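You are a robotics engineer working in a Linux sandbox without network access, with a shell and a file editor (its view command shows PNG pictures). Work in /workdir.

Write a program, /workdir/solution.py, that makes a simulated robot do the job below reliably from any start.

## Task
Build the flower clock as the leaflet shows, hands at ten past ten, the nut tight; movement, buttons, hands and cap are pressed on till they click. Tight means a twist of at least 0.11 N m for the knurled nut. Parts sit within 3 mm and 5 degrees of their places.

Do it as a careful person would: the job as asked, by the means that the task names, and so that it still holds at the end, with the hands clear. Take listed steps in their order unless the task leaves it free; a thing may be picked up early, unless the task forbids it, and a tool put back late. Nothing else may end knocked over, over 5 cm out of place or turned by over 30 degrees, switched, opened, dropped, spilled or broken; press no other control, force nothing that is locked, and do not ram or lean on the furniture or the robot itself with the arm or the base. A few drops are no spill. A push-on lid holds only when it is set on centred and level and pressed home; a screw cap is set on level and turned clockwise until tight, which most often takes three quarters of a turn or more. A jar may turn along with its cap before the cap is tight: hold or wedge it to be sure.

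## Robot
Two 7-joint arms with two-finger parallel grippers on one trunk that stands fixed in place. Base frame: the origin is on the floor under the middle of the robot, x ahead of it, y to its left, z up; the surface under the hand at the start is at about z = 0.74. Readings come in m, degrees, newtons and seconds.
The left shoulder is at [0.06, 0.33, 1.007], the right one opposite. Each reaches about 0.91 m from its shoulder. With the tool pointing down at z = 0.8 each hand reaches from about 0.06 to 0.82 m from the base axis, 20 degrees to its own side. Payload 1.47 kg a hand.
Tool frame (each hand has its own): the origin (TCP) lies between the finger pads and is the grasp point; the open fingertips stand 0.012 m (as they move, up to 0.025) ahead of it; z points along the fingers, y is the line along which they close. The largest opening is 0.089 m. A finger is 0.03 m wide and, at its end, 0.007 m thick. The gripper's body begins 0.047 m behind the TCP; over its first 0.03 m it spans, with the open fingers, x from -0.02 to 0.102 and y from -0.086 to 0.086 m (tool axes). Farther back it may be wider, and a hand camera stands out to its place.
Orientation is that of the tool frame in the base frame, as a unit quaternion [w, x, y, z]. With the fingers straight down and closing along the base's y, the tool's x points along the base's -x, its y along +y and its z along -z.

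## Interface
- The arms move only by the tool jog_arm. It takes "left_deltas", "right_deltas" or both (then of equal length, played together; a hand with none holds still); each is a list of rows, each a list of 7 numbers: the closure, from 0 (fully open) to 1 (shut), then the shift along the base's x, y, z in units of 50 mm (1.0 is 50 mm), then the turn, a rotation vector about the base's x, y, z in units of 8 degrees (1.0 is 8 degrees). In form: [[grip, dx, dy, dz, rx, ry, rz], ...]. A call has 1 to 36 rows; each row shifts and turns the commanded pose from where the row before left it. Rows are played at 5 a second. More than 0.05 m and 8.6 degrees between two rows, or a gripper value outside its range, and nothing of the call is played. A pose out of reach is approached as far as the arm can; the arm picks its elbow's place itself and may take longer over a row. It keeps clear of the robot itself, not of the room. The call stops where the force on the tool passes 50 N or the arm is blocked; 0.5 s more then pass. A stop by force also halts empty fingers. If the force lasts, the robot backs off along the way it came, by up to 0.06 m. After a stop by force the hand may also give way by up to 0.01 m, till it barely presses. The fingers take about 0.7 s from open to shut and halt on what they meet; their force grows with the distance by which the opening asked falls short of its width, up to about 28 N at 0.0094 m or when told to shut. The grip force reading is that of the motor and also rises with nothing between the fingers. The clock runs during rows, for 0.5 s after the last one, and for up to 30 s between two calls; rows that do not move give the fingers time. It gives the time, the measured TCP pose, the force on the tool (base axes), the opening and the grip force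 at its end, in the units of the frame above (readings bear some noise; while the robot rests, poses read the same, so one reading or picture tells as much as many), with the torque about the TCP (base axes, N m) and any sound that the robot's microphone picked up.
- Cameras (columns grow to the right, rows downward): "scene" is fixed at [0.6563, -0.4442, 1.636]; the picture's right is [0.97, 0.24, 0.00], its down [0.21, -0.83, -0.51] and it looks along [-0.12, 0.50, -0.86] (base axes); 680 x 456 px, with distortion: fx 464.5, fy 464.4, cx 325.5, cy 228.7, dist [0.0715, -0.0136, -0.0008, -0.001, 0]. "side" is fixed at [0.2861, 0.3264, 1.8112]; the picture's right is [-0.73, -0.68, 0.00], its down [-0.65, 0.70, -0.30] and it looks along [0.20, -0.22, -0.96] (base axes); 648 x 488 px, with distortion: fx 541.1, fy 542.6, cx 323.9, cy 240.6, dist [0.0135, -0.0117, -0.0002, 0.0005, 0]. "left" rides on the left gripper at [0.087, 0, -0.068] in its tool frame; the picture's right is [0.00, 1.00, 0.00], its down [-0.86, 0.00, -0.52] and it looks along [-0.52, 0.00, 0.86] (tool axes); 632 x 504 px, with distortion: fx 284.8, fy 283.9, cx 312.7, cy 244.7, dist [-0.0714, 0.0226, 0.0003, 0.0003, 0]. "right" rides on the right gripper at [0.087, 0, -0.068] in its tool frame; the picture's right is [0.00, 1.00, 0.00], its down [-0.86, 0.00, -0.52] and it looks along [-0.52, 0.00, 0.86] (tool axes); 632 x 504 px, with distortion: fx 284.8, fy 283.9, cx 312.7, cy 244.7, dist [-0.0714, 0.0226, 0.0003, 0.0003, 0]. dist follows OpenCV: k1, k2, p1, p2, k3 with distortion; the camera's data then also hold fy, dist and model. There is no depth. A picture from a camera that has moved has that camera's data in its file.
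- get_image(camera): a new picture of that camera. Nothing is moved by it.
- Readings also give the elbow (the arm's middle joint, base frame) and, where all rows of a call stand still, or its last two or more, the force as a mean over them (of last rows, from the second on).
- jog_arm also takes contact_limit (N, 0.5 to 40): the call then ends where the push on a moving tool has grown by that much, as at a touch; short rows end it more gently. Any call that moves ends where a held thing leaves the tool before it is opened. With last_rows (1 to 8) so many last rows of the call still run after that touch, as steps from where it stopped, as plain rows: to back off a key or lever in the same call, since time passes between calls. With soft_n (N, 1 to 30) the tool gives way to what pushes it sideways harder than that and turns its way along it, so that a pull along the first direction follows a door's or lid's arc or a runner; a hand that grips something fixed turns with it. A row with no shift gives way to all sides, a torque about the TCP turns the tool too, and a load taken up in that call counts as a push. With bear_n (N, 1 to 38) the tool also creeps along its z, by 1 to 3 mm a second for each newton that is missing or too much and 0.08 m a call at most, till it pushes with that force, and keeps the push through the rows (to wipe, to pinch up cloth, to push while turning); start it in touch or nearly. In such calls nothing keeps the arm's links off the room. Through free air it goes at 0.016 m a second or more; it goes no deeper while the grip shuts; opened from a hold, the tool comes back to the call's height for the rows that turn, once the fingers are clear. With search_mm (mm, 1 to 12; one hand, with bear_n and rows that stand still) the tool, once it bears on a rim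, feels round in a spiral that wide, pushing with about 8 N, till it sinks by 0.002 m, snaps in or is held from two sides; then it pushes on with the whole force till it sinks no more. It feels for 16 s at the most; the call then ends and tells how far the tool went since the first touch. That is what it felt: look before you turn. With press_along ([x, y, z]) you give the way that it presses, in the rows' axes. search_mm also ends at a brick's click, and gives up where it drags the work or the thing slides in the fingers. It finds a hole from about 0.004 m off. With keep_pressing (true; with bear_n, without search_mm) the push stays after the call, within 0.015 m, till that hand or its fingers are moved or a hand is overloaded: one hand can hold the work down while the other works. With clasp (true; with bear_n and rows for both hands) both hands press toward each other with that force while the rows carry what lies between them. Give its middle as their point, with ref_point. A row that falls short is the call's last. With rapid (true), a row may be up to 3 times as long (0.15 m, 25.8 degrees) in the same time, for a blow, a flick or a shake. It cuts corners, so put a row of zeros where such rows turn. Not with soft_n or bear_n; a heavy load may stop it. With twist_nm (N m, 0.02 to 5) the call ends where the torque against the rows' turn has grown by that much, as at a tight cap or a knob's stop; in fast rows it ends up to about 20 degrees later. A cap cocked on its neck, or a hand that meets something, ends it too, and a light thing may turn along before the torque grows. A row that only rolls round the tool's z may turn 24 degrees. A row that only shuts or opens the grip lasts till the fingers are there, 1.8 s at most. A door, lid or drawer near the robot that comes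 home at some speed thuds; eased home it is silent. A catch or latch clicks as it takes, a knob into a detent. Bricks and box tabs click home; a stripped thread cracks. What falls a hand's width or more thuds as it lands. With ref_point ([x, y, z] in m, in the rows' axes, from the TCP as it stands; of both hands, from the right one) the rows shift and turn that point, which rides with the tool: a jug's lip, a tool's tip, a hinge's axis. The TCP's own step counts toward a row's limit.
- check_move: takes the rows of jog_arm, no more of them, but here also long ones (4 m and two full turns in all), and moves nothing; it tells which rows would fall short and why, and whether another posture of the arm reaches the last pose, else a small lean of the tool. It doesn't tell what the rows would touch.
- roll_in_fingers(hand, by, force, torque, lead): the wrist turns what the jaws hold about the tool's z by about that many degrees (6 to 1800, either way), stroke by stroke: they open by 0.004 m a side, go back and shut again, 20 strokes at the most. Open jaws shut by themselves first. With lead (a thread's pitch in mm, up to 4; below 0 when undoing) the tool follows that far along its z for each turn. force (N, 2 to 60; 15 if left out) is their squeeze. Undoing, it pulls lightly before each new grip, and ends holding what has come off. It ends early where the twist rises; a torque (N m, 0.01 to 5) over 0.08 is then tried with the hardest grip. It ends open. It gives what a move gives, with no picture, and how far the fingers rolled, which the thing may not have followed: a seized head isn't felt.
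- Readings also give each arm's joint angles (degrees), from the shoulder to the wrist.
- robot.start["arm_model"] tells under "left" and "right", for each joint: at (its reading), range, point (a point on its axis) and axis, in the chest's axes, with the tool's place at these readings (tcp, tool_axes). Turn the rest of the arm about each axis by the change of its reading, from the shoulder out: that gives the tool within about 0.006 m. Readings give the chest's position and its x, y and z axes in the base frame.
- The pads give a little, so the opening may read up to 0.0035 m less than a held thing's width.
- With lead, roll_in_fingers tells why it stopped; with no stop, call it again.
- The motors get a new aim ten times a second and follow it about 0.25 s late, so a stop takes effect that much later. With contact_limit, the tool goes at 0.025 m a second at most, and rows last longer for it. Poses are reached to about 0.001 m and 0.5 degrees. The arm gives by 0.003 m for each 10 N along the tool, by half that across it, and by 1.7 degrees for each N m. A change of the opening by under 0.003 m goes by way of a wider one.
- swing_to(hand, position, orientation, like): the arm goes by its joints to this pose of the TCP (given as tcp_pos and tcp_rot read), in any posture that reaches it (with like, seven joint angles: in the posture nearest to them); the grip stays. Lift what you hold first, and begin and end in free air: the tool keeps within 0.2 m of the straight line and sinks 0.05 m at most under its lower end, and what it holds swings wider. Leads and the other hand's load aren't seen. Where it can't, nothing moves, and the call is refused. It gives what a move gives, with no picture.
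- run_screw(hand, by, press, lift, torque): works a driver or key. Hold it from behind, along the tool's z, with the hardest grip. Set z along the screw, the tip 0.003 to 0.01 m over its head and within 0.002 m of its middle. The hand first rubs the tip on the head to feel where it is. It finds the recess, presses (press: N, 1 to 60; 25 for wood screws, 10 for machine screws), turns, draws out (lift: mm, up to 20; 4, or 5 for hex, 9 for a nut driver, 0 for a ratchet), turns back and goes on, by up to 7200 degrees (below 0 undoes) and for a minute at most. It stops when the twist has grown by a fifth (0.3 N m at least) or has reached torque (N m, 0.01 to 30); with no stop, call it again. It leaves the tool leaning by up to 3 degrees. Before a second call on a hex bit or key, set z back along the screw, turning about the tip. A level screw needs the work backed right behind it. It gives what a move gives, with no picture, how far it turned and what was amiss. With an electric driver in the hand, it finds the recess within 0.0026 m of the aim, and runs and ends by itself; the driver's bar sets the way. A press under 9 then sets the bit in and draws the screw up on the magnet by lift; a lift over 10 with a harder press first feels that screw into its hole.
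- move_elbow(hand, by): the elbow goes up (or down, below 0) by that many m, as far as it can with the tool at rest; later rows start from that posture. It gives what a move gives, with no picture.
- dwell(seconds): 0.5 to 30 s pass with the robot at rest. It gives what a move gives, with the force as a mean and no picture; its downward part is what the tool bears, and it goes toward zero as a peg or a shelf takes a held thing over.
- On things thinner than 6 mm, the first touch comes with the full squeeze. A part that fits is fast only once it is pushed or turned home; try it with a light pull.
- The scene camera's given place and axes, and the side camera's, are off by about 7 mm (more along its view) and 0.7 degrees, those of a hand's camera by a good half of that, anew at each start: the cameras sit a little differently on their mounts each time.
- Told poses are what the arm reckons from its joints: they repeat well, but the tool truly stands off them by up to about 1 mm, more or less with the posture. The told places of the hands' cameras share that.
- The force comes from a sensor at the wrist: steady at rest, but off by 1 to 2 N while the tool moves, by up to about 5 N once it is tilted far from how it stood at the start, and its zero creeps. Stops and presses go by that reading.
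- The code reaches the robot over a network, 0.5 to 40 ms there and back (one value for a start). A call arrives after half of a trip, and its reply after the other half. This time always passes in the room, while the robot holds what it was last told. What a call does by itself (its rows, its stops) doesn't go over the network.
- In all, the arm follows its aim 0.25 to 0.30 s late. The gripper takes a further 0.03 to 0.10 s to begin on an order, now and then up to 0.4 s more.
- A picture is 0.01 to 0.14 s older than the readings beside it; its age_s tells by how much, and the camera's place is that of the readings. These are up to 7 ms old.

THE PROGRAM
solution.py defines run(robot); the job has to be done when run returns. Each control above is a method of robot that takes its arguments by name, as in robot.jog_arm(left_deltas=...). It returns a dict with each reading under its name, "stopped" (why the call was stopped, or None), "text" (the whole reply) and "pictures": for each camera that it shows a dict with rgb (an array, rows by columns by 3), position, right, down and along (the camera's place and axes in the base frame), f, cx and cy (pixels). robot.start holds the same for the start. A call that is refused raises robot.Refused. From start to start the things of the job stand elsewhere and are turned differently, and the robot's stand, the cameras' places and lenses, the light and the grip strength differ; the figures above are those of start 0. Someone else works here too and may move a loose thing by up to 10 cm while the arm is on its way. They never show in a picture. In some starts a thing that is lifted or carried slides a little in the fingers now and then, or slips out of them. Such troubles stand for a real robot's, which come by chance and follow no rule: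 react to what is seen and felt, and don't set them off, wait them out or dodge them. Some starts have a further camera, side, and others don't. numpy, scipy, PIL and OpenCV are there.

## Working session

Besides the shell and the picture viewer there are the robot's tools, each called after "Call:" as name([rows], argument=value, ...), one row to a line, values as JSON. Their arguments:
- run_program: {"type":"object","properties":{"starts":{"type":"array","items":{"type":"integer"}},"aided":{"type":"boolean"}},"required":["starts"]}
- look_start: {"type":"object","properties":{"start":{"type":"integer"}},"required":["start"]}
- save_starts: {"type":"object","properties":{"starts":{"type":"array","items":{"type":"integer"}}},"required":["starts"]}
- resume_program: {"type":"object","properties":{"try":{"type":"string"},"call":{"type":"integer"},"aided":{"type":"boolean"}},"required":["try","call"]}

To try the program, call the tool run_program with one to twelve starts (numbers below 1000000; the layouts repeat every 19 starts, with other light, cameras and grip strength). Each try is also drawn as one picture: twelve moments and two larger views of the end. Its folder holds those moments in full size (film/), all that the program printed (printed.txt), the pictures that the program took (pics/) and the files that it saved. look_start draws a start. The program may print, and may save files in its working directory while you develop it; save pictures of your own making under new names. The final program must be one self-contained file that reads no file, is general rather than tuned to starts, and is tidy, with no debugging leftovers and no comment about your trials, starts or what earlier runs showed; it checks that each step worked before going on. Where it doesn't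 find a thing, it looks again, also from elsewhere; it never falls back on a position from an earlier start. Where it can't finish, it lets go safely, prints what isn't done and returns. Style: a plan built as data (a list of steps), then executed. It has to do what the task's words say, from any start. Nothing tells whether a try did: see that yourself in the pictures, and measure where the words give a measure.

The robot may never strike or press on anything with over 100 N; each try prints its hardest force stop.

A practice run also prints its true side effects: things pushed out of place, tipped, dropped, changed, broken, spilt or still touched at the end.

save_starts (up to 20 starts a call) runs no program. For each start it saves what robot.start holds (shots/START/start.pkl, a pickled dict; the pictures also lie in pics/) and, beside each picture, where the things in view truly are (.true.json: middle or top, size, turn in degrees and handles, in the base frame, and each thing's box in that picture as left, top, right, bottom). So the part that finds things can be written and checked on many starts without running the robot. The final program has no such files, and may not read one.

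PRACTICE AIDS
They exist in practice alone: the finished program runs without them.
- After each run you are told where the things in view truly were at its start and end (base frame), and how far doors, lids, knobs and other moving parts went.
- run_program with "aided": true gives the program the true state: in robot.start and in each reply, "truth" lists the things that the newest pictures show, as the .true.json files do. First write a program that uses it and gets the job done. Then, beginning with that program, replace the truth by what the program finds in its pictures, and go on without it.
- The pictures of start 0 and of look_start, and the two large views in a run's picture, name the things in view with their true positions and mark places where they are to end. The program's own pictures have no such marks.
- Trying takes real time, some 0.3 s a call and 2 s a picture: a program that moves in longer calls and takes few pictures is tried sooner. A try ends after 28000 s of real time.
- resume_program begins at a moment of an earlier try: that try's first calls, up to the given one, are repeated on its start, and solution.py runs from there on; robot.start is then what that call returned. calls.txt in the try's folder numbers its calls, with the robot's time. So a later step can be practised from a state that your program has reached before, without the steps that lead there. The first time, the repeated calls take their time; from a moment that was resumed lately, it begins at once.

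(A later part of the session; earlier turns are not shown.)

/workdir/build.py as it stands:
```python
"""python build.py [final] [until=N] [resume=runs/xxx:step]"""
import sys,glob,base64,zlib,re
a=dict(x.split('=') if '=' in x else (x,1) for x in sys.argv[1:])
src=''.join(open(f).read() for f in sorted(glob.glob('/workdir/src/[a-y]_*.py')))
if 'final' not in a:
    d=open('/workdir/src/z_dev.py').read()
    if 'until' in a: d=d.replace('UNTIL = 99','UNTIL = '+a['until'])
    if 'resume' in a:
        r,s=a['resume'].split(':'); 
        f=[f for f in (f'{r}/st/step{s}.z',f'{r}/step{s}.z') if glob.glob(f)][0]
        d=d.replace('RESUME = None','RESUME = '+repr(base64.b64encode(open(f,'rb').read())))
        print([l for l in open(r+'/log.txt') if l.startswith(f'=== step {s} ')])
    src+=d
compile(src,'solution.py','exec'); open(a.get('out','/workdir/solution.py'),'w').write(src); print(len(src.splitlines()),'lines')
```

```bash
cd /workdir && cat src/e_scene.py; cat fake.py; cat lab.py; cat L
```

```text
# ---------------------------------------------------------------- the table and what lies on it

CELL = 2 * MM
MAP_X, MAP_Y = np.arange(0.15, 1.2, CELL), np.arange(-0.75, 0.85, CELL)
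GRID = np.dstack([*np.meshgrid(MAP_X, MAP_Y, indexing="ij"), np.zeros((len(MAP_X), len(MAP_Y)))])
NOMINAL_MAT_HEIGHT = 0.749
RESTING_LEVELS = np.array([-9, 0, 8, 17, 23.3, 31.3]) * MM  # table, mat, blocks, stand, movement, dial
FOUND = 0.45
TURNED_OVER = turn((180, 0, 0))


def cells(points):
    """Rows and columns of the map's cells under points."""
    index = np.round((np.asarray(points)[..., :2] - (MAP_X[0], MAP_Y[0])) / CELL).astype(int)
    return np.clip(index[..., 0], 0, len(MAP_X) - 1), np.clip(index[..., 1], 0, len(MAP_Y) - 1)


def stamp(heights, solids):
    """The height map raised to the tops of the solids."""
    heights = heights.copy()
    for solid in solids:
        row, column = cells(solid)
        patch = heights[row.min():row.max() + 1, column.min():column.max() + 1]
        corners = np.c_[column - column.min(), row - row.min()].astype(np.int32)
        np.maximum(patch, cv2.fillConvexPoly(np.zeros_like(patch), cv2.convexHull(corners), solid[:, 2].max()), patch)
    return heights


def from_above(view, image, z, hidden=None):
    """An image of the view laid onto the map at height z; NaN where the view shows nothing."""
    pixels = view.project(GRID + UP * z)
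    return np.where(view.shows(pixels, hidden), sample(image.astype(np.float32), pixels), np.nan)


def disc(size):
    return cv2.getStructuringElement(cv2.MORPH_ELLIPSE, (size, size))


@dataclass(eq=False)
class Thing:
    """A part as it was last seen. score tells how well it matched, scale from how near it was seen."""
    kind: Kind
    pose: Pose
    score: float = 1.0
    scale: float = 0.0

    @property
    def middle(self):
        return self.pose(UP * self.kind.height / 2)

    @property
    def body(self):
        return [self.pose(solid) for solid in self.kind.body]

    @property
    def upright(self):
        return self.pose.tilt < 15

    def turned_over(self):
        return replace(self, pose=self.pose * Pose(UP * self.kind.height, TURNED_OVER))

    def overlaps(self, other):
        reach = min(self.kind.radius + other.kind.radius, 25 * MM)
        return np.linalg.norm(self.middle - other.middle) < 0.8 * reach


def paint_share(view, paint, pose, hidden=None):
    """How much of its paint a part shows at a pose: the least share among its patches."""
    shares = []
    for points, colours in paint:
        pixels = view.project(pose(points))
        column, row = np.round(pixels[view.shows(pixels, hidden)]).astype(int).T
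        shares.append(view.coloured(colours)[row, column].mean() if len(row) > 2 else 0.2)
    return min(shares)


def judge(view, kind, fit, behind=()):
    """The thing that a fit stands for, scored by its edges and its colours."""
    thing = Thing(kind, fit.pose, scale=view.scale(fit.pose.p))
    hidden = view.hidden | view.mask(behind)
    share = paint_share(view, kind.paint, thing.pose, hidden)
    if kind in BUTTONS and share < 0.35:
        inside = (view.mask(thing.body) & ~hidden) > 0
        share = max(share, min(0.45, view.coloured(kind.mark)[inside].sum() / (inside.sum() + 1)))
        plain = paint_share(view, [(ring(r, kind.height / MM), kind.mark + " glare") for r in (5.5, 10)], fit.pose, hidden)
        facing = fit.pose.R[:, 2] @ unit(view.camera.p - thing.middle) > 0.4
        if facing and plain > 0.8 and paint_share(view, kind.paint[1:], fit.pose, hidden) < 0.1:
            thing, share = thing.turned_over(), 0.55
        elif thing.pose.tilt > 90:
            thing = thing.turned_over()
    if kind is NUT and thing.pose.tilt > 90:
        thing = thing.turned_over()
    in_view = min(1.0, fit.count / (0.45 * np.pi * kind.radius * thing.scale))
    thing.score = fit.support * min(1.0, 0.25 + share) * np.sqrt(in_view) / (1 + max(abs(fit.bloom) - 0.4, 0))
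    thing.dbg=(round(fit.support,2),round(share,2),round(in_view,2),round(fit.bloom,2))
    return thing


def match_level(view, kind, pixel, level, behind):
    """The best match for a level part whose mark shows at a pixel."""
    mark = view.on_plane(pixel, UP * (level + kind.mark_at[2]))
    if kind is CASE:
        mark = roughly(view, CASE_RIM, [Pose(mark - kind.mark_at)], 24)[0](kind.mark_at)
    yaws = [0] if kind.round else range(0, 360, 4 if kind is CASE else 8)
    guesses = [Pose.level(mark, yaw) * Pose(-np.array(kind.mark_at)) for yaw in yaws]
    if not kind.round:
        shares = [paint_share(view, kind.paint, guess) + 0.2 * paint_share(view, kind.paint[:1], guess)
                  for guess in guesses]
        if max(shares) < 0.3:
            return Thing(kind, guesses[0], 0.0)
        guesses = [guesses[i] for i in np.argsort(shares)[::-1][:5]]
    guess = roughly(view, kind.shape, guesses, int(min(7 * MM * view.scale(mark), 24)) + 1, behind)[0]
    spread = [3 * MM, 3 * MM, 1 * MM if kind in (DIAL, CASE) else 0.2 * MM, 0.01, 0.01, 0.01 if kind.round else 5]
    reaches = (8, 6, 4, 3, 2, 1.5) if kind.radius > 20 * MM else (3, 2, 1.5)
    return judge(view, kind, Fit([view], kind.shape, guess, spread, behind=behind, reaches=reaches), behind)


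def fit_freely(views, kind, pose, behind, reaches=(3, 2, 1.5)):
    """A round part fitted in all its freedoms."""
    fit = Fit(views, kind.shape, pose, [3 * MM, 3 * MM, 3 * MM, 12, 12, 0.01], pose.R, behind, reaches)
    return judge(views[-1], kind, fit, behind)


def match_tumbled(view, kind, pixel, level, behind):
    """The best match, around a pixel, for a round part that leans, or lies on its side, at a level."""
    guesses = []
    for tilt, yaw in [(0, 0)] + [(tilt, yaw) for tilt in (25, 47, 69, 90, 115) for yaw in range(0, 360, 24)]:
        R = turn(UP * yaw) @ turn((0, tilt, 0))
        height = kind.radius * np.sin(np.radians(tilt)) + kind.height / 2 * abs(R[2, 2])
        middle = view.on_plane(pixel, UP * (level + height))
        if R[:, 2] @ (view.camera.p - middle) > 0:
            guesses.append(Pose(middle - R[:, 2] * kind.height / 2, R))
    radius = int(4 * MM * view.scale(guesses[0].p)) + 1
    shifted = sorted((roughly(view, kind.shape, [guess], radius, behind) for guess in guesses), key=lambda s: -s[1])
    return max((fit_freely([view], kind, pose, behind) for pose, _ in shifted[:6]), key=lambda thing: thing.score)


class Scene:
    """The board, the leaflet, the clock as far as it is built, and the loose parts as they were last seen."""

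    def __init__(self):
        self.things = []
        self.board = self.leaflet = self.fixed = self.clock = None

    @property
    def mat_height(self):
        return self.board.p[2]

    def locate_board(self, views, height=NOMINAL_MAT_HEIGHT, height_doubt=5 * MM):
        green = np.any([from_above(view, view.coloured("mat"), height) > 0.5 for view in views], 0).astype(np.uint8)
        _, labels, stats, _ = cv2.connectedComponentsWithStats(cv2.morphologyEx(green, cv2.MORPH_OPEN, disc(5)))
        if len(stats) < 2:
            return False
        mat = np.argwhere(labels == 1 + stats[1:, cv2.CC_STAT_AREA].argmax()).astype(np.float32)
        middle, size, angle = cv2.minAreaRect(mat)
        guess = Pose.level((*(np.array(middle) * CELL + (MAP_X[0], MAP_Y[0])), height),
                           (angle + (90 if size[0] > size[1] else 0) + 90) % 180 - 90)
        fit = Fit(views, [RAIL[1::2], MAT], guess, [10 * MM, 10 * MM, height_doubt, 0.01, 0.01, 2],
                  reaches=(12, 8, 6, 4, 3, 2))
        self.board = fit.pose
        self.leaflet = self.locate_leaflet(views)
        x, y, _ = np.moveaxis(self.leaflet.inverse()(GRID), -1, 0)
        depth, half_width, top = LEAFLET[3]
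        tent = np.maximum(1 - abs(x / depth - 1), 0) * top * (abs(y) < half_width)
        self.fixed = stamp((self.leaflet.p[2] + tent).astype(np.float32), map(self.board, [MAT] + FIXTURES))
        return fit.support > 0.3

    def locate_leaflet(self, views):
        """Its front edge is the line behind the rail where the table gives way to something paler."""
        evidence = []
        for view in views:
            hidden = view.hidden | view.mask([self.board(RAIL), self.board(MAT)], 2)
            shade = from_above(view, np.log(view.smooth.mean(2) + 25), self.mat_height - BOARD_THICKNESS, hidden)
            rise = np.roll(shade, -2, 0) + np.roll(shade, -3, 0) - 2 * np.roll(shade, 2, 0)
            evidence.append(np.clip([rise, 2 * (np.roll(shade, -4, 0) - np.nanmedian(shade))], -0.5, 0.5))
        merit = (np.nansum(evidence, 0) / (np.isfinite(evidence).sum(0) + 0.5)).sum(0)
        middles = self.board(box(np.arange(165, 300, 2), np.arange(-260, 260, 4), (-BOARD_THICKNESS / MM,)))
        poses = [Pose.level((0, 0, 0), self.board.yaw + yaw) for yaw in range(-15, 16)]
        scores = np.array([merit[cells(middles[:, None] + np.linspace(*pose(LEAFLET[:2]), 108))].sum(1) for pose in poses])
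        best_pose, best_middle = np.unravel_index(scores.argmax(), scores.shape)
        return poses[best_pose].shifted(middles[best_middle])

    def solids(self, without=None, least_radius=0.0):
        things = self.things + [self.clock] * (self.clock is not None)
        return [solid for thing in things if thing is not without and thing.kind.radius > least_radius
                for solid in thing.body]

    def heights(self, without=None):
        return stamp(self.fixed, self.solids(without))

    def known(self, kind):
        return sorted((thing for thing in self.things if thing.kind is kind), key=lambda thing: -thing.score)

    def in_the_way(self, point, level):
        """The solids near a point that stand higher than a level and may hide what lies there."""
        return [solid for solid in self.solids(least_radius=20 * MM) + [self.board(RAIL)]
                if solid[:, 2].max() > level + 3 * MM
                and np.all(abs(point - solid.mean(0))[:2] < np.ptp(solid, axis=0)[:2] / 2 + 50 * MM)]

    def spots(self, view, kind, hidden):
        """Of the patches of a part's mark colour that have about the right size: the middle and how full they are."""
        mask = cv2.morphologyEx(view.coloured(kind.mark) & ~hidden, cv2.MORPH_CLOSE, disc(3))
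        if kind in (RUBBER_WASHER, HOUR_HAND, MINUTE_HAND, CASE):
            mask = cv2.morphologyEx(mask, cv2.MORPH_OPEN, disc(3))
        for x, y, w, h, area in cv2.connectedComponentsWithStats(mask)[2][1:]:
            if area < 14:
                continue
            pixel = (x + (w - 1) / 2, y + (h - 1) / 2)
            point = view.on_plane(pixel, self.board.p + UP * kind.mark_at[2])
            size, on_board = kind.mark_size * view.scale(point), self.board.inverse()(point)[:2]
            if 0.45 < max(w, h) / size < 2.2 and np.all((on_board > WORK_AREA[0]) & (on_board < WORK_AREA[1])):
                yield pixel, point, area / size ** 2

    def levels(self, view, kind, pixel, ground):
        """The heights at which a part whose mark shows at a pixel could rest."""
        if kind in (DIAL, CASE):
            return [self.mat_height + (DIAL_STAND.p[2] if kind is DIAL else 0)]
        reach = max(kind.mark_size / 2, kind.radius) / MM
        footprint = np.vstack([ring(share * reach, 0) for share in (0, 0.5, 1)])

        levels = []
        for level in self.mat_height + RESTING_LEVELS:
            under = ground[cells(view.on_plane(pixel, UP * (level + kind.mark_at[2])) + footprint)]
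            under = under[abs(under - level) < 1.1 * MM]
            if len(under) > 0.1 * len(footprint):
                levels.append(float(under.max()))
        return levels

    def detect(self, view, kinds, near=None, radius=0.0, tumbled=BUTTONS):
        """The parts of these kinds that a picture shows, near a point or anywhere."""
        large = self.solids(least_radius=20 * MM) if max(kind.radius for kind in kinds) < 20 * MM else []
        ground = stamp(self.fixed, large)
        small = [solid for solid in large if np.ptp(solid, axis=0)[:2].max() < 60 * MM]
        hidden = view.hidden | view.mask(small + [self.leaflet(LEAFLET)], 2)
        found, unclear = [], []
        for kind in kinds:
            marks = [thing.pose(kind.mark_at) for thing in self.known(kind) if near is not None and thing.upright]
            expected = [(view.project(mark), mark, 0.0) for mark in marks if view.shows(view.project(mark[None]))[0]]
            for pixel, point, fill in [*self.spots(view, kind, hidden), *expected]:
                if near is not None and flat(point - near) > radius + kind.radius:
                    continue
                levels = self.levels(view, kind, pixel, ground)
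                for level in levels:
                    behind = self.in_the_way(point, level) if large else []
                    thing = match_level(view, kind, pixel, level, behind)
                    bearing = ground[cells(thing.pose(ring(0.4 * kind.radius / MM, 0)))].max()
                    thing.score *= 1.0 if kind is DIAL or abs(bearing - level) < 0.2 * MM else 0.8
                    found.append(thing)
                if kind.tumbles and kind in tumbled and levels and fill > 0.2:
                    unclear.append((kind, pixel, point, levels[0]))
        for kind, pixel, point, level in unclear:
            spot = view.on_plane(pixel, UP * (level + kind.height))
            if not any(flat(thing.middle - spot) < 12 * MM and thing.score > 0.75 for thing in found):
                thing = match_tumbled(view, kind, pixel, level, self.in_the_way(point, level + 10 * MM))
                thing.score *= 0.9
                found.append(thing)
        best = []
        for thing in sorted(found, key=lambda thing: -thing.score):
            if thing.score > FOUND and not any(thing.overlaps(other) for other in best):
                best.append(thing)
        return best

    def review(self, view, kinds, thing):
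        """Renews, from a close picture, what lies around a thing; returns it as it lies now, if it is still there."""
        large = [thing.kind] if thing.kind.radius > 20 * MM else []
        self.things = [other for other in self.things if other is not thing or not large]
        self.note(self.detect(view, large, thing.pose.p, 0.14) if large else [])
        small = [kind for kind in kinds if kind.radius < 20 * MM]
        seen = self.detect(view, small, thing.pose.p, 0.14, BUTTONS + [thing.kind])
        self.things = [other for other in self.things if other is not thing and (
            other.kind not in small or flat(other.middle - thing.middle) > 50 * MM
            or not view.shows(view.project(other.middle[None]))[0])]
        self.note(seen)
        here = [other for other in self.known(thing.kind) if flat(other.middle - thing.middle) < 25 * MM]
        return here[0] if here else None

    def note(self, things):
        """Enters what was seen; of two things in one place, the one that was seen better stays."""
        for thing in things:
            rivals = [other for other in self.things if thing.overlaps(other)]
            if all(thing.score ** 3 * thing.scale > other.score ** 3 * other.scale for other in rivals):
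                self.things = [other for other in self.things if other not in rivals] + [thing]


def assembly(base, parts):
    """The clock as one kind of thing: its base with the parts, given as (kind, pose on the base), fitted to it."""
    shape = [pose(solid) for kind, pose in parts for solid in kind.shape]
    shape = sorted((solid for solid in shape if solid[:, 2].max() > 0), key=lambda solid: -solid[:, 2].max())
    return replace(base, shape=shape + base.shape,
                   body=base.body + [pose(solid) for kind, pose in parts for solid in kind.body])
"""crude offline stand-in for the robot, to exercise the program's logic: python fake.py start [slip=p] [shove=p] [until=n]"""
import sys,os,glob,json,pickle,subprocess
A=dict(x.split('=') for x in sys.argv[2:]); S=int(sys.argv[1]); out=f'/tmp/fake{S}'; subprocess.run(f'rm -rf {out}; mkdir -p {out}; python /workdir/build.py out={out}/s.py until={A.get("until",99)} >/dev/null',shell=True); os.chdir(out)
exec(compile(open('s.py').read(),out+'/s.py','exec'))
rng=np.random.default_rng(S+int(A.get('seed',0)))
def truth(s):
    T={}
    for f in glob.glob(f'/workdir/shots/{s}/pics/*.true.json'):
        for t in json.load(open(f))['things']: T[(t['name'],tuple(t['centre']))]=t
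    return list(T.values())
def rgb(n):
    c=COLOURS[n.split()[0]]; h=(c[0]+c[1])/2%360; s=(c[2]+min(c[3],.8))/2; v=(c[4]+min(c[5],1.1))/2
    return cv2.cvtColor(np.float32([[[h,s,v]]]),cv2.COLOR_HSV2RGB)[0,0]*255
class Refused(Exception): pass
class Fake:
    Refused=Refused
    def __init__(s):
        st=pickle.load(open(f'/workdir/shots/{S}/start.pkl','rb')); s.cam=st['pictures']; s.t=0
        T=truth(S); d=np.array([t for t in T if 'dial' in t['name']][0]['centre']); c=np.r_[d[:2]-[.01,.3],.749]
        s.board=Pose(c+[.01,0,0]); s.leaflet=Pose(s.board((.21,0,-.009))); s.case=Thing(CASE,Pose(c)); K={k.name:k for k in _ALLK}
        s.things=[s.case,Thing(DIAL,Pose.level(s.board(DIAL_STAND.p),35)),Thing(HOUR_HAND,Pose.level(c+[.07,-.275,.008],-90)),Thing(MINUTE_HAND,Pose.level(c+[.121,-.275,.008],-90))]
        for t in T:
            n=t['name'].replace('flower ','').replace('clock ','').replace('knurled ','')
            if n not in K or n in('dial','case','hour hand','minute hand'): continue
            k=K[n]; p=np.array(t['centre'])
            if k is MOVEMENT: s.things.append(Thing(k,Pose.level((*(p-heading(t['yaw']+90)*.006)[:2],t['foot_top_z'][0]),t['yaw']+90))); continue
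            R=turn(UP*t['yaw'])@turn((0,t.get('tilt',0),0))
            if 20<t.get('tilt',0)<60:
                q=s.board.inverse()(p); o=azimuth((np.sign(q[0]),0) if abs(q[0])-.16>abs(q[1])-.42 else (0,np.sign(q[1]))); R=turn(UP*o)@turn((0,t['tilt'],0))
            if t.get('tilt',0)==0: p[2]=t['foot_top_z'][0]+k.height/2
            s.things.append(Thing(k,Pose(p-R[:,2]*k.height/2,R)))
        for k,n,p in [(b,3,None) for b in BUTTONS]+[(CAP,1,None),(NUT,1,0)]:
            while sum(t.kind is k for t in s.things)<n:
                q=s.board(np.r_[rng.uniform(-.13,.1),rng.uniform(-.38,-.1),0])
                if all(flat(t.pose.p-q)>t.kind.radius+.04 for t in s.things): s.things.append(Thing(k,Pose(q))); print('added',k.name)
        s.fixed=stamp(np.full(GRID.shape[:2],.74,np.float32),map(s.board,[MAT]+FIXTURES)); s.fast=set(); s.thread=4.5*MM; s.a={}
        for h in('left','right'):
            w,x,y,z=st[h+'_tcp_rot']; P=Pose(st[h+'_tcp_pos'],Rotation.from_quat([x,y,z,w]).as_matrix())
            s.a[h]=dict(cmd=P,pose=P,w=OPEN,g=0,held=None,q=st[h+'_joint angles'][6],F=0,T=0,side=1 if h=='left' else -1)
        s.start=s.reply()
    def reply(s,stopped=None,heard=None):
        r=dict(time=s.t,stopped=stopped)
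        if heard: r['heard']=heard
        for h,a in s.a.items():
            x,y,z,w=Rotation.from_matrix(a['pose'].R).as_quat()
            r.update({h+'_tcp_pos':list(a['pose'].p+[.001,-.0007,0]),h+'_tcp_rot':[w,x,y,z],h+'_gripper_width':a['w'],h+'_grasp_force':a['g'],h+'_wrist_force':[0,0,round(float(a['F']),1)],h+'_ft_torque':[0,0,round(a['T'],2)],h+'_joint angles':[0]*6+[a['q']]})
        return r
    def seat(s,t):
        for st in _plan():
            if st.kind is t.kind:
                P=s.case.pose*Pose(UP*(0 if st.kind in(MOVEMENT,RUBBER_WASHER,DIAL) else .032))*st.seat
                if flat(P.p-t.pose.p)<.012: return st,P
        return None,None
    def ground(s,t,pts):
        H=stamp(s.fixed,[x for o in s.things if o is not t and o.kind.radius>.02 and flat(o.pose.p-pts[0])<.2 for x in o.body if np.ptp(x[:,0])>.01]); return (H[cells(pts)]-pts[:,2]).max()
    def pen(s,a,P):
        tips=P(box((-12,12),(a['w']*500+1,-a['w']*500-1),(tip_reach(a['w'])*1000,)))
        pen=s.ground(a['held'] and a['held'][0],tips)-.002*(a['w']>.05) if tips[:,2].min()<.785 else -1
        if a['held']:
            t,rel=a['held']; t.pose=P*rel; st,Q=s.seat(t)
            if st:
                z=Q.p[2]+(st.entry if flat(Q.p-t.pose.p)>.001 and t.pose.p[2]>Q.p[2]+st.entry-.004 and not a.get('in') else s.thread if t.kind is NUT else 0)
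                a['in']=t.pose.p[2]<Q.p[2]+st.entry-.0005 and (z<Q.p[2]+st.entry or t.kind is NUT and flat(Q.p-t.pose.p)<.001 or a.get('in')); pen=max(pen,z-t.pose.p[2])
            elif t.pose.p[2]<.8: pen=max(pen,s.ground(t,np.vstack(t.body)))
        return pen
    def drop(s,a):
        t=a['held'][0]; a['held']=None; a['in']=False; st,Q=s.seat(t)
        if st and flat(Q.p-t.pose.p)<.003: t.pose=Pose.level(Q.p+UP*(s.thread if t.kind is NUT else 0),t.pose.yaw); return
        if t.pose.tilt<50: t.pose=t.pose.levelled()
        elif t.pose.tilt<130: t.pose=Pose(t.pose.p,turn(UP*azimuth(t.pose.R[:,2]))@turn((0,90,0)))
        t.pose=t.pose.shifted(UP*s.ground(t,np.vstack(t.body)))
    def jog_arm(s,left_deltas=None,right_deltas=None,contact_limit=None,twist_nm=None,**k):
        h='left' if left_deltas else 'right'; a=s.a[h]; rows=np.array(left_deltas or right_deltas); F0,T0=a['F'],a['T']; heard=[]; sh=np.array([.06,.33*a['side'],1.007])
        assert len(rows)<=36 and 0<=rows[:,0].min() and rows[:,0].max()<=1
        for r in rows:
            assert np.linalg.norm(r[1:4])<=1.0001 and np.linalg.norm(r[4:])*8<=(24 if not r[1:6].any() or np.linalg.norm(r[4:6])<.01 else 8.6),r
            w=(1-r[0])*OPEN; s.t+=max(.2,np.linalg.norm(r[1:4])*2*bool(contact_limit))
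            if a['held'] and w>a['w']+.001: s.drop(a)
            if not a['held']:
                w0=a['w']; a['w'],a['g']=w,.2
                for t in s.things:
                    for g in(t.kind.grip,t.kind.carry):
                        if g and w<g.width<w0 and not a['held'] and any(np.all(abs(q)<(.014,(w0-g.width)/2,.03)) and q[2]<tip_reach(g.width)+.003 for q in (a['pose'].inverse()(t.pose(p)) for p,_ in g.sites)):
                            rel=a['pose'].inverse()*t.pose
                            if t.kind is not DIAL and t not in s.fast: rel.p[1]=0
                            a['held']=(t,rel); a['w'],a['g']=g.width-.0005,5 if g.gentle else 25
            elif rng.random()<float(A.get('slip',0)) and a['pose'].p[2]>.83: print('  FAKE slip',a['held'][0].kind.name); s.drop(a); a['w'],a['g']=w,.2
            n=int(max(1,np.linalg.norm(r[1:4])*50/(.7 if contact_limit else 50),abs(r[6])*8/3*bool(twist_nm)))
            for _ in range(n):
                old=a['cmd']; a['cmd']=P=old.nudged(np.r_[r[1:4]*.05,r[4:]*8]/n); wr=lambda P:P.p-.247*P.R[:,2]-sh
                dy=wrap(tool_yaw(P)-tool_yaw(old)); a['q']+=a['side']*(dy-wrap(azimuth(wr(P))-azimuth(wr(old))))
                if abs(a['q'])>175: print('  FAKE q7',a['q'],where())
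                if np.linalg.norm(wr(P))>.73: print('  FAKE reach',round(np.linalg.norm(wr(P)),3),mm(P.p),where())
                t=a['held'] and a['held'][0]
                if t and t.kind is NUT and a['F']>0 and a.get('in'): s.thread+=dy/360*.00075
                a['T']=max(.01,-s.thread/.00075*8*.2) if t and t.kind is NUT and dy<0 else a['T']*(dy==0 and bool(t))
                pen=max(s.pen(a,P),0); was=a['F']; a['F']=pen/GIVE
                a['pose']=Pose((*a['pose'].p[:2],P.p[2]+pen),P.R) if pen and was else P.shifted(UP*pen)
                if t:
                    t.pose=a['pose']*a['held'][1]; st,Q=s.seat(t)
                    if st and a.get('in') and a['F']>4.5 and t not in s.fast and st.force and t.kind is not NUT: s.fast.add(t); heard.append('snap')
                why='contact' if contact_limit and a['F']-F0>contact_limit else 'twist' if twist_nm and a['T']-T0>twist_nm else 'force' if a['F']>50 else None
                if why:
                    if why!='twist': a['cmd']=a['pose'].shifted(-UP*.0002); a['F']=.4
                    s.t+=.5; return s.reply(why,heard)
        s.t+=.5; return s.reply(None,heard)
    def swing_to(s,hand,position,orientation,like):
        w,x,y,z=orientation; a=s.a[hand]; a['cmd']=a['pose']=P=Pose(position,Rotation.from_quat([x,y,z,w]).as_matrix()); a['q']=-141+a['side']*(tool_yaw(P)-azimuth(P.p-[.06,.33*a['side'],0]))+35; s.t+=3; return s.reply()
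    def get_image(s,camera):
        a=s.a[camera]; C=a['pose']*CAMERA_MOUNT; pic=dict(s.cam[camera],position=C.p,right=C.R[:,0],down=C.R[:,1],along=C.R[:,2]); v=View(pic); im=np.zeros_like(v.rgb); im[:]=(150,140,150)
        if rng.random()<float(A.get('shove',0)):
            t=rng.choice([t for t in s.things if t.kind.radius<.02 and not s.seat(t)[0] and not any(b['held'] and b['held'][0] is t for b in s.a.values())] or [None])
            q=s.board(np.r_[rng.uniform(-.13,.1),rng.uniform(-.38,-.1),0])
            if t and all(flat(o.pose.p-q)>o.kind.radius+.04 for o in s.things): t.pose=Pose(q); print('  FAKE shove',t.kind.name)
        def fill(x,c):
            if ((x-C.p)@C.R[:,2]).min()<.01: x=x[(x-C.p)@C.R[:,2]>.01]
            if len(x)>2: cv2.fillConvexPoly(im,cv2.convexHull(np.round(v.project(x)*16).astype(np.int32)),tuple(map(float,c)),cv2.LINE_AA,4)
        def big(x,c,n=12):
            lo,hi=x.min(0),x.max(0); X=np.linspace(lo,hi,n+1)
            for i in range(n):
                for j in range(n): fill(s.board(box(X[i:i+2,0]*1000+[-.3,.3],X[j:j+2,1]*1000+[-.3,.3],(lo[2]*1000,hi[2]*1000))),c)
        big(box((210,375),(-215,215),(-9,)),(240,240,240),5); big(MAT,MAT_RGB); big(RAIL,(130,150,190),4)
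        for x in FIXTURES[1:]: fill(s.board(x),(140,140,140))
        def draw(t):
            k=t.kind; base=rgb(k.paint[0][1])
            for i,x in enumerate(k.shape[::-1]):
                hole=np.ptp(x[:,2])==0 and np.ptp(x[:,0])<.0095 and k is not DIAL and len(x)>10
                if hole and t.pose.R[:,2]@(C.p-t.pose.p)<0: continue
                c=base*(.4 if hole else [.85,1.15,1.0][i%3]) if k is not DIAL else base if i==0 else rgb('red') if x is DIAL_PRINT[0] else base*.6
                if k is CASE and any(x is y for y in HANGER): c=rgb('brass')*(.5 if x is HANGER[0] else 1)
                if k is MOVEMENT: c=rgb('red') if x is HOUSING[0] else (170,170,170) if any(x is y for y in SHAFT) else np.full(3,[50,50,80][i%3])
                fill(t.pose(x),c)
            if k in BUTTONS and t.pose.R[:,2]@(C.p-t.middle)>0: fill(t.pose(k.paint[1][0]*(1.4,1.4,1)),rgb(k.paint[1][1]))
        held=a['held'] and a['held'][0]
        for t in sorted(s.things,key=lambda t:t.pose.p[2]):
            if t is not held: draw(t)
        for i,x in enumerate(both_sides(FINGER,a['w'])[::-1]): fill(a['pose'](x),np.full(3,[20,60,100][i%3]))
        if held: draw(held)
        pic['rgb']=np.clip(im+rng.normal(0,1,im.shape),0,255).astype(np.uint8); s.n=getattr(s,'n',0)+1; cv2.imwrite(f'{s.n:03d}.jpg',pic['rgb'][...,::-1])
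        return dict(pictures={camera:pic})
F=Fake(); run(F); print('fast',len(F.fast),'thread',round(F.thread*1000,2))
"""dev helpers on top of the src modules"""
import sys,glob,json,pickle,time,os
sys.path.insert(0,'/workdir')
for _f in sorted(glob.glob('/workdir/src/[a-y]_*.py')): exec(compile(open(_f).read(),_f,'exec'))
from geo import load_cam
from mont import mont
np.set_printoptions(precision=4,suppress=True,linewidth=200)
def fixpose(f): return Pose(f[:3],turn(f[3:]))
def pics14(s): return sorted(x for x in glob.glob(f'/workdir/runs/014_start{s}/pics/*.png') if '/000_' not in x)
def truth(s): 
    T={}
    for f in glob.glob(f'/workdir/shots/{s}/pics/*.true.json'):
        for t in json.load(open(f))['things']: T[(t['name'],tuple(t['centre']))]=t
    return list(T.values())
def dial_xy(s): return np.array([t for t in truth(s) if 'dial' in t['name']][0]['centre'][:2])
def draw(v,solids,size=500,pad=10,behind=(),box=None):
    P,uv,n=v.outline(solids,behind)
    if len(uv)==0: return np.zeros((50,50,3),np.uint8)
    lo=np.maximum(uv.min(0)-pad,0).astype(int); hi=np.minimum(uv.max(0)+pad,v.rgb.shape[1::-1]).astype(int)
    if box is not None: lo,hi=np.array(box[:2]),np.array(box[2:])
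    k=size/max(hi-lo)
    im=cv2.resize(v.rgb[lo[1]:hi[1],lo[0]:hi[0]],None,fx=k,fy=k,interpolation=cv2.INTER_CUBIC)
    if im.mean()<90: im=(255*(im/255.)**.6).astype(np.uint8)
    for p in uv: cv2.circle(im,tuple(((p-lo+.5)*k-.5).round().astype(int).tolist()),1 if k>3 else 0,(255,0,0),-1)
    return im
def ortho(v,pose,z,half,res,c=(0,0)):
    n=int(2*half/res); g=(np.arange(n)-(n-1)/2)*res
    X=c[0]-g[:,None]+0*g[None]; Y=c[1]-g[None]+0*g[:,None]
    return sample(v.rgb,v.project(pose(np.dstack([X,Y,np.full_like(X,z)]))),cv2.INTER_CUBIC)
def grid(im,half,res,step=.01,c=(0,0)):
    im=im.copy(); n=im.shape[0]
    for k in np.arange(-20,21):
        for ax in (0,1):
            i=int(round((n-1)/2-(k*step-c[ax])/res))
            if 0<=i<n:
                if ax==0: im[i,::4]=(255,0,0) if k==0 else (0,0,255)
                else: im[::4,i]=(255,0,0) if k==0 else (0,0,255)
    return im
#!/bin/bash
# L run_start pattern [before] [after] : log excerpts
grep -v "get_image" runs/$1/log.txt | sed 's/stopped in row \([0-9]*\) ([a-z]* hand): /STOP\1 /; s/contact_limit/cl/; s/ 0.0s:/:/' | grep -E -m${5:-1} -B${3:-5} -A${4:-5} "$2" | cut -c1-${W:-175}
```

```bash
cd /workdir && ls runs | tail -12 && cat solution.py | head -80 && python -c "
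import pickle,numpy as np
np.set_printoptions(precision=3,suppress=True)
s=pickle.load(open('shots/0/start.pkl','rb'))
print([k for k in s])
m=s['arm_model']
for h in m:
    print(h, type(m[h]))
    print(m[h])
" | cut -c1-2500
```

```text
014_start8
014_start9
015_start0
015_start1
015_start2
015_start4
016_start0
017_start0
017_start1
017_start2
017_start4
018_start0
"""Builds the flower clock: movement, washers, dial, nut, twelve buttons, two hands and the cap.

Every part is found with the hand cameras by fitting its known shape to the edges in the pictures.
The job is a list of steps (make_plan); each step is carried out, checked and, if need be, repeated.
Lengths are in metres, angles in degrees, forces in newtons.
"""
import copy
import itertools
import re
from dataclasses import dataclass, replace
from functools import cached_property

import cv2
import numpy as np
from scipy.spatial.transform import Rotation

MM = 0.001
UP = np.array([0.0, 0.0, 1.0])


# ---------------------------------------------------------------- geometry

def unit(v):
    v = np.asarray(v, float)
    return v / max(np.linalg.norm(v), 1e-12)


def wrap(angle):
    return (angle + 180.0) % 360.0 - 180.0


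def heading(angle):
    return np.array([np.cos(np.radians(angle)), np.sin(np.radians(angle)), 0.0])


def azimuth(v):
    return float(np.degrees(np.arctan2(v[1], v[0])))


def flat(v):
    return float(np.hypot(v[0], v[1]))


def turn(rotation_vector):
    return cv2.Rodrigues(np.radians(np.asarray(rotation_vector, float)))[0]


def turn_of(matrix):
    return Rotation.from_matrix(matrix).as_rotvec(degrees=True)


class Pose:
    """A rigid frame: origin p, axes in the columns of R."""

    def __init__(self, p=(0, 0, 0), R=None):
        self.p = np.array(p, float)
        self.R = np.eye(3) if R is None else np.array(R, float)

    @classmethod
    def level(cls, p, yaw=0.0):
        return cls(p, turn(UP * yaw))

    def __call__(self, points):
        return np.asarray(points, float) @ self.R.T + self.p

    def __mul__(self, other):
        return Pose(self(other.p), self.R @ other.R)

    def inverse(self):
        return Pose(-self.R.T @ self.p, self.R.T)

    def shifted(self, by):
        return Pose(self.p + by, self.R)

    def nudged(self, step):
        """Shifted by step[:3] and turned about its origin by step[3:], both in the outer axes."""
        return Pose(self.p + step[:3], turn(step[3:]) @ self.R)

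    def levelled(self):
        """Set upright by the shortest turn."""
['stopped', 'text', 'time', 'left_tcp_pos', 'left_tcp_rot', 'left_wrist_force', 'left_ft_torque', 'left_gripper_width', 'left_grasp_force', 'left_joint angles', 'left_elbow', 'right_tcp_pos', 'right_tcp_rot', 'right_wrist_force', 'right_ft_torque', 'right_gripper_width', 'right_grasp_force', 'right_joint angles', 'right_elbow', 'chest position', 'chest axes', 'pictures', 'arm_model']
left <class 'dict'>
{'at': [111.23, -48.59, -83.4, 100.73, -48.26, 87.66, -146.21], 'range': [[-175.0, 175.0], [-116.0, 118.0], [-175.0, 175.0], [-3.0, 181.0], [-175.0, 175.0], [-95.0, 178.0], [-175.0, 175.0]], 'point': [[0.06, 0.33, 0.0], [0.06, 0.33, 0.0], [0.1396, 0.5348, 0.1938], [0.1867, 0.5122, 0.1983], [0.5054, 0.3697, 0.2368], [0.5054, 0.3697, 0.2368], [0.5689, 0.3276, 0.14]], 'axis': [[0.0, 0.0, -1.0], [0.9321, -0.3622, 0.0], [-0.2716, -0.6991, -0.6615], [0.3452, 0.5708, -0.745], [-0.8321, 0.5533, 0.0383], [0.5537, 0.8327, 0.001], [-0.0026, 0.0006, 1.0]], 'slides': [False, False, False, False, False, False, False], 'tcp': [0.5693, 0.3275, -0.0098], 'tool_axes': [[-1.0, -0.0029, -0.0026], [-0.0029, 1.0, -0.0006], [0.0026, -0.0006, -1.0]]}
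right <class 'dict'>
{'at': [49.52, -18.19, -12.09, 116.87, -3.79, 80.92, -141.36], 'range': [[-175.0, 175.0], [-116.0, 118.0], [-175.0, 175.0], [-3.0, 181.0], [-175.0, 175.0], [-95.0, 178.0], [-175.0, 175.0]], 'point': [[0.06, -0.33, 0.0], [0.06, -0.33, 0.0], [0.0006, -0.3996, 0.2784], [0.0407, -0.3696, 0.2944], [0.3176, -0.1549, 0.3169], [0.3176, -0.1549, 0.3169], [0.3771, -0.1074, 0.22]], 'axis': [[0.0, 0.0, 1.0], [-0.7606, 0.6492, 0.0], [-0.2026, -0.2374, 0.9501], [-0.6146, 0.7861, 0.0654], [0.7716, 0.6164, -0.1572], [-0.6241, 0.7813, 0.0002], [0.0004, 0.0005, -1.0]], 'slides': [False, False, False, False, False, False, False], 'tcp': [0.3771, -0.1074, 0.0702], 'tool_axes': [[-1.0, 0.0004, -0.0004], [0.0004, 1.0, 0.0005], [0.0004, 0.0005, -1.0]]}
```

```bash
cd /workdir && cat runs/018_start*/printed.txt | cut -c1-200 | head -90
```

```text
A t8 [  37.  -52.  -46.  138.  -35.   85. -122.] [ -8. -49. 122.] 
0.65,-0.26,177 t13 [ 42.  40. -46.  93.  32.  60. -10.] [ 25. -21. 121.] 
0.54,0.12,180 t16 [ 68.  51. -39.  72.  32.  68.  28.] [ 19. -11. 116.] 
0.36,-0.2,60 t20 [ 138.   37. -113.  153.   44.   53.  110.] [ -3. -19. 125.] 
0.66,0.07,-20 t28 [  32.   72.   -9.   22.   19.   91. -118.] [ 32. -18. 104.]  m and 7.0 degrees; no clear posture reaches the last pose from here; it does with the tool turned by [28.0, -10.0, -6.0]
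0.4,0.26,0 t30 [  61.   50.   -2.   63.    2.   67. -121.] [ 19. -10. 115.] 
0.72,-0.45,-30 t35 [   2.   50.  -21.   67.   17.   67. -168.] [ 31. -34. 116.] 
0.45,0.1,100 t42 [ 92.  44. -57.  97.  41.  63. 102.] [  9. -10. 120.] 
0.33,0.1,0 t50 [  72.   16.  -15.  118.    6.   46. -126.] [ 11. -21. 127.] 
0.6,0.15,170 t55 [ 78.  64. -55.  69.  34.  53.  42.] [ 16.  -7. 111.] 
0.34,-0.47,-50 t60 [  36.  -41.  -65.  155.  -46.   55. -121.] [ -5. -47. 124.] 
B t62 [  12.  -38.  -31.  140.  -19.   75. -138.] [ -8. -39. 126.] 
0.65,-0.26,177 t66 [ 21.  32. -17.  95.  11.  55.   3.] [ 25. -27. 123.] 
0.54,0.12,180 t69 [ 50.  45. -10.  73.   8.  63.  39.] [ 22. -15. 118.] 
0.36,-0.2,60 t73 [ 53. -18. -31. 155. -14.  41. 154.] [  5. -38. 130.] 
0.66,0.07,-20 t81 [  29.   73.    5.   21.    6.   91. -115.] [ 32. -18. 104.]  m and 7.0 degrees; no clear posture reaches the last pose from here; it does with the tool turned by [28.0, -10.0, -6.0]
0.4,0.26,0 t84 [  52.   52.   15.   62.  -13.   68. -114.] [ 21. -12. 115.] 
0.72,-0.45,-30 t89 [  -9.   48.   -3.   67.    2.   65. -161.] [ 31. -37. 117.] 
0.45,0.1,100 t96 [ 74.  32. -31.  98.  20.  55. 115.] [ 14. -15. 123.] 
0.33,0.1,0 t104 [  45.   16.   13.  118.   -5.   46. -118.] [ 14. -23. 127.] 
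0.6,0.15,170 t109 [ 70.  55. -37.  71.  12.  48.  53.] [ 18.  -9. 114.] 
0.34,-0.47,-50 t114 [  21.  -28.  -50.  157.  -30.   46. -134.] [ -2. -40. 128.] 
C t116 [  13.  -39.  -31.  140.  -20.   75. -137.] [ -8. -39. 126.] 
0.65,-0.26,177 t120 [ 21.  32. -18.  95.  11.  54.   3.] [ 25. -27. 123.] 
0.54,0.12,180 t123 [ 50.  45. -10.  72.   8.  64.  39.] [ 23. -15. 118.] 
0.36,-0.2,60 t127 [ 53. -18. -31. 155. -14.  41. 154.] [  5. -38. 130.] 
0.66,0.07,-20 t135 [  29.   73.    5.   21.    6.   91. -115.] [ 32. -18. 104.]  m and 7.0 degrees; no clear posture reaches the last pose from here; it does with the tool turned by [28.0, -10.0, -6.0
0.4,0.26,0 t138 [  54.   51.   11.   62.  -10.   67. -115.] [ 21. -11. 115.] 
0.72,-0.45,-30 t142 [  -6.   48.   -6.   67.    5.   65. -162.] [ 31. -36. 116.] 
0.45,0.1,100 t149 [ 78.  35. -37.  98.  24.  56. 113.] [ 13. -14. 122.] | up t150 [ 75.  33. -32.  98.  21.  55. 115.] [ 14. -15. 123.] [ 0.  2. -0.]
0.33,0.1,0 t158 [  44.   16.   14.  118.   -5.   46. -119.] [ 15. -23. 127.] 
0.6,0.15,170 t163 [ 71.  55. -38.  71.  14.  48.  52.] [ 18.  -9. 114.] 
0.34,-0.47,-50 t168 [  21.  -27.  -50.  157.  -29.   46. -135.] [ -2. -40. 128.] | up t169 [   1.  -21.  -29.  158.  -15.   42. -146.] [ -0. -36. 130.] [1. 0. 1.]
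```

```bash
cd /workdir && tail -40 solution.py | cut -c1-220; cat runs/018_start0/calls.txt | grep -i swing | cut -c1-300
```

```text
        Step("minute hand", MINUTE_HAND, on_shaft(16, 10 / 5), 5.5 * MM, Builder.press, force=10, touch=3),
        Step("cap", CAP, on_shaft(22), 5 * MM, Builder.press, force=10, touch=7),
    ]


def run(robot):
    plan = make_plan()
    builder = Builder(robot, plan)
    try:
        builder.survey()
        while plan and builder.carry_out(plan[0]):
            plan.pop(0)
        builder.withdraw()
    except (Trouble, robot.Refused) as trouble:
        print(trouble)
    print("Not done: " + ", ".join(step.name for step in plan) if plan else "The clock is built.")

def run(robot):
    np.set_printoptions(precision=0,suppress=True,linewidth=200)
    arm=Arm(robot,'right'); left=Arm(robot,'left'); last={}
    rd=Arm.read
    def read(s,r): rd(s,r); last.update(r)
    Arm.read=read
    left.swing_home()
    pts=[(.65,-.26,177,0),(.54,.12,180,0),(.36,-.2,60,0),(.66,.07,-20,12),(.4,.26,0,0),(.72,-.45,-30,0),(.45,.1,100,0),(.33,.1,0,0),(.6,.15,170,24),(.34,-.47,-50,0)]
    def show(t): print(t,f"t{last['time']:.0f}",np.array(last['right_joint angles']),np.array(last['right_elbow'])*100,end=' ')
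    for mode in 'ABC':
        global POSTURE
        POSTURE=[55,-35,-30,125,-20,80,-110] if mode=='A' else [-25,-25,0,100,0,110,-110]
        arm.swing_home(); show(mode); print()
        for x,y,yaw,lean in pts:
            g=Pose((x,y,.845),pointing_down(yaw,lean))
            try: arm.travel([arm.pose],[g]); m=''
            except Trouble:
                m=robot.check_move(right_deltas=arm.rows_between(arm.pose,g))['text'][-150:]
            show(f'{x},{y},{yaw}')
            if mode=='C' and abs(last['right_joint angles'][4])>15:
                try: arm.read(robot.move_elbow(hand='right',by=.2)); show('| up'); print(np.round((arm.pose.p-g.p)*1000),end='')
                except robot.Refused as e: print(e,end='')
            print(m)
2 3.4 s swing_to
4 8.2 s swing_to
18 62.2 s swing_to
32 115.9 s swing_to
```

```bash
cd /workdir && cat ed.py && cat > /tmp/fk.py <<'E'
import pickle,numpy as np
from scipy.spatial.transform import Rotation as R
from scipy.optimize import least_squares
np.set_printoptions(precision=3,suppress=True)
s=pickle.load(open('shots/0/start.pkl','rb'))
def fk(h,q):
    m=s['arm_model'][h]; p=np.array(m['tcp']); A=np.array(m['tool_axes']).T
    for i in range(6,-1,-1):
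        r=R.from_rotvec(np.array(m['axis'][i])/np.linalg.norm(m['axis'][i])*(q[i]-m['at'][i]),degrees=True).as_matrix(); c=np.array(m['point'][i])
        p=r@(p-c)+c; A=r@A
    return p+[0,0,1.007],A
for h,side in(('left',1),('right',-1)):
    for q in ([-27,-30,0,140,0,70,0],[-27,-30,0,140,0,70,90],[-27,-18,0,130,0,68,-90]):
        p,A=fk(h,q); print(h,q,p,A[:,2],np.degrees(np.arctan2(A[1,1],A[0,1]))-90)
    for P in ((.34,.47*side,1.0),(.40,.47*side,1.0)):
        r=least_squares(lambda x:fk(h,[x[0],x[1],0,x[2],0,180-x[1]-x[2],0])[0]-P,[-27,-30,140]); print(P,r.x,r.fun)
E
python /tmp/fk.py
```

```text
def sub(p,a,b):
    p='/workdir/'+p; s=open(p).read(); assert s.count(a)==1,(p,a,s.count(a)); open(p,'w').write(s.replace(a,b))
left [-27, -30, 0, 140, 0, 70, 0] [0.348 0.477 0.996] [-0.  0. -1.] -153.01202408671142
left [-27, -30, 0, 140, 0, 70, 90] [0.348 0.477 0.996] [-0.  0. -1.] -63.01202401093719
left [-27, -18, 0, 130, 0, 68, -90] [0.4   0.503 0.999] [-0.  0. -1.] -243.0129680512465
(0.34, 0.47, 1.0) [-26.564 -32.314 140.92 ] [-0. -0.  0.]
(0.4, 0.47, 1.0) [-22.382 -20.898 132.262] [ 0. -0. -0.]
right [-27, -30, 0, 140, 0, 70, 0] [ 0.348 -0.477  0.996] [-0.  0. -1.] -206.99741380437223
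right [-27, -30, 0, 140, 0, 70, 90] [ 0.348 -0.477  0.996] [-0.  0. -1.] 63.00258646121597
right [-27, -18, 0, 130, 0, 68, -90] [ 0.4   -0.503  0.999] [-0.  0. -1.] -116.99791541013639
(0.34, -0.47, 1.0) [-26.587 -32.337 140.947] [-0.  0.  0.]
(0.4, -0.47, 1.0) [-22.399 -20.922 132.292] [ 0.  0. -0.]
```

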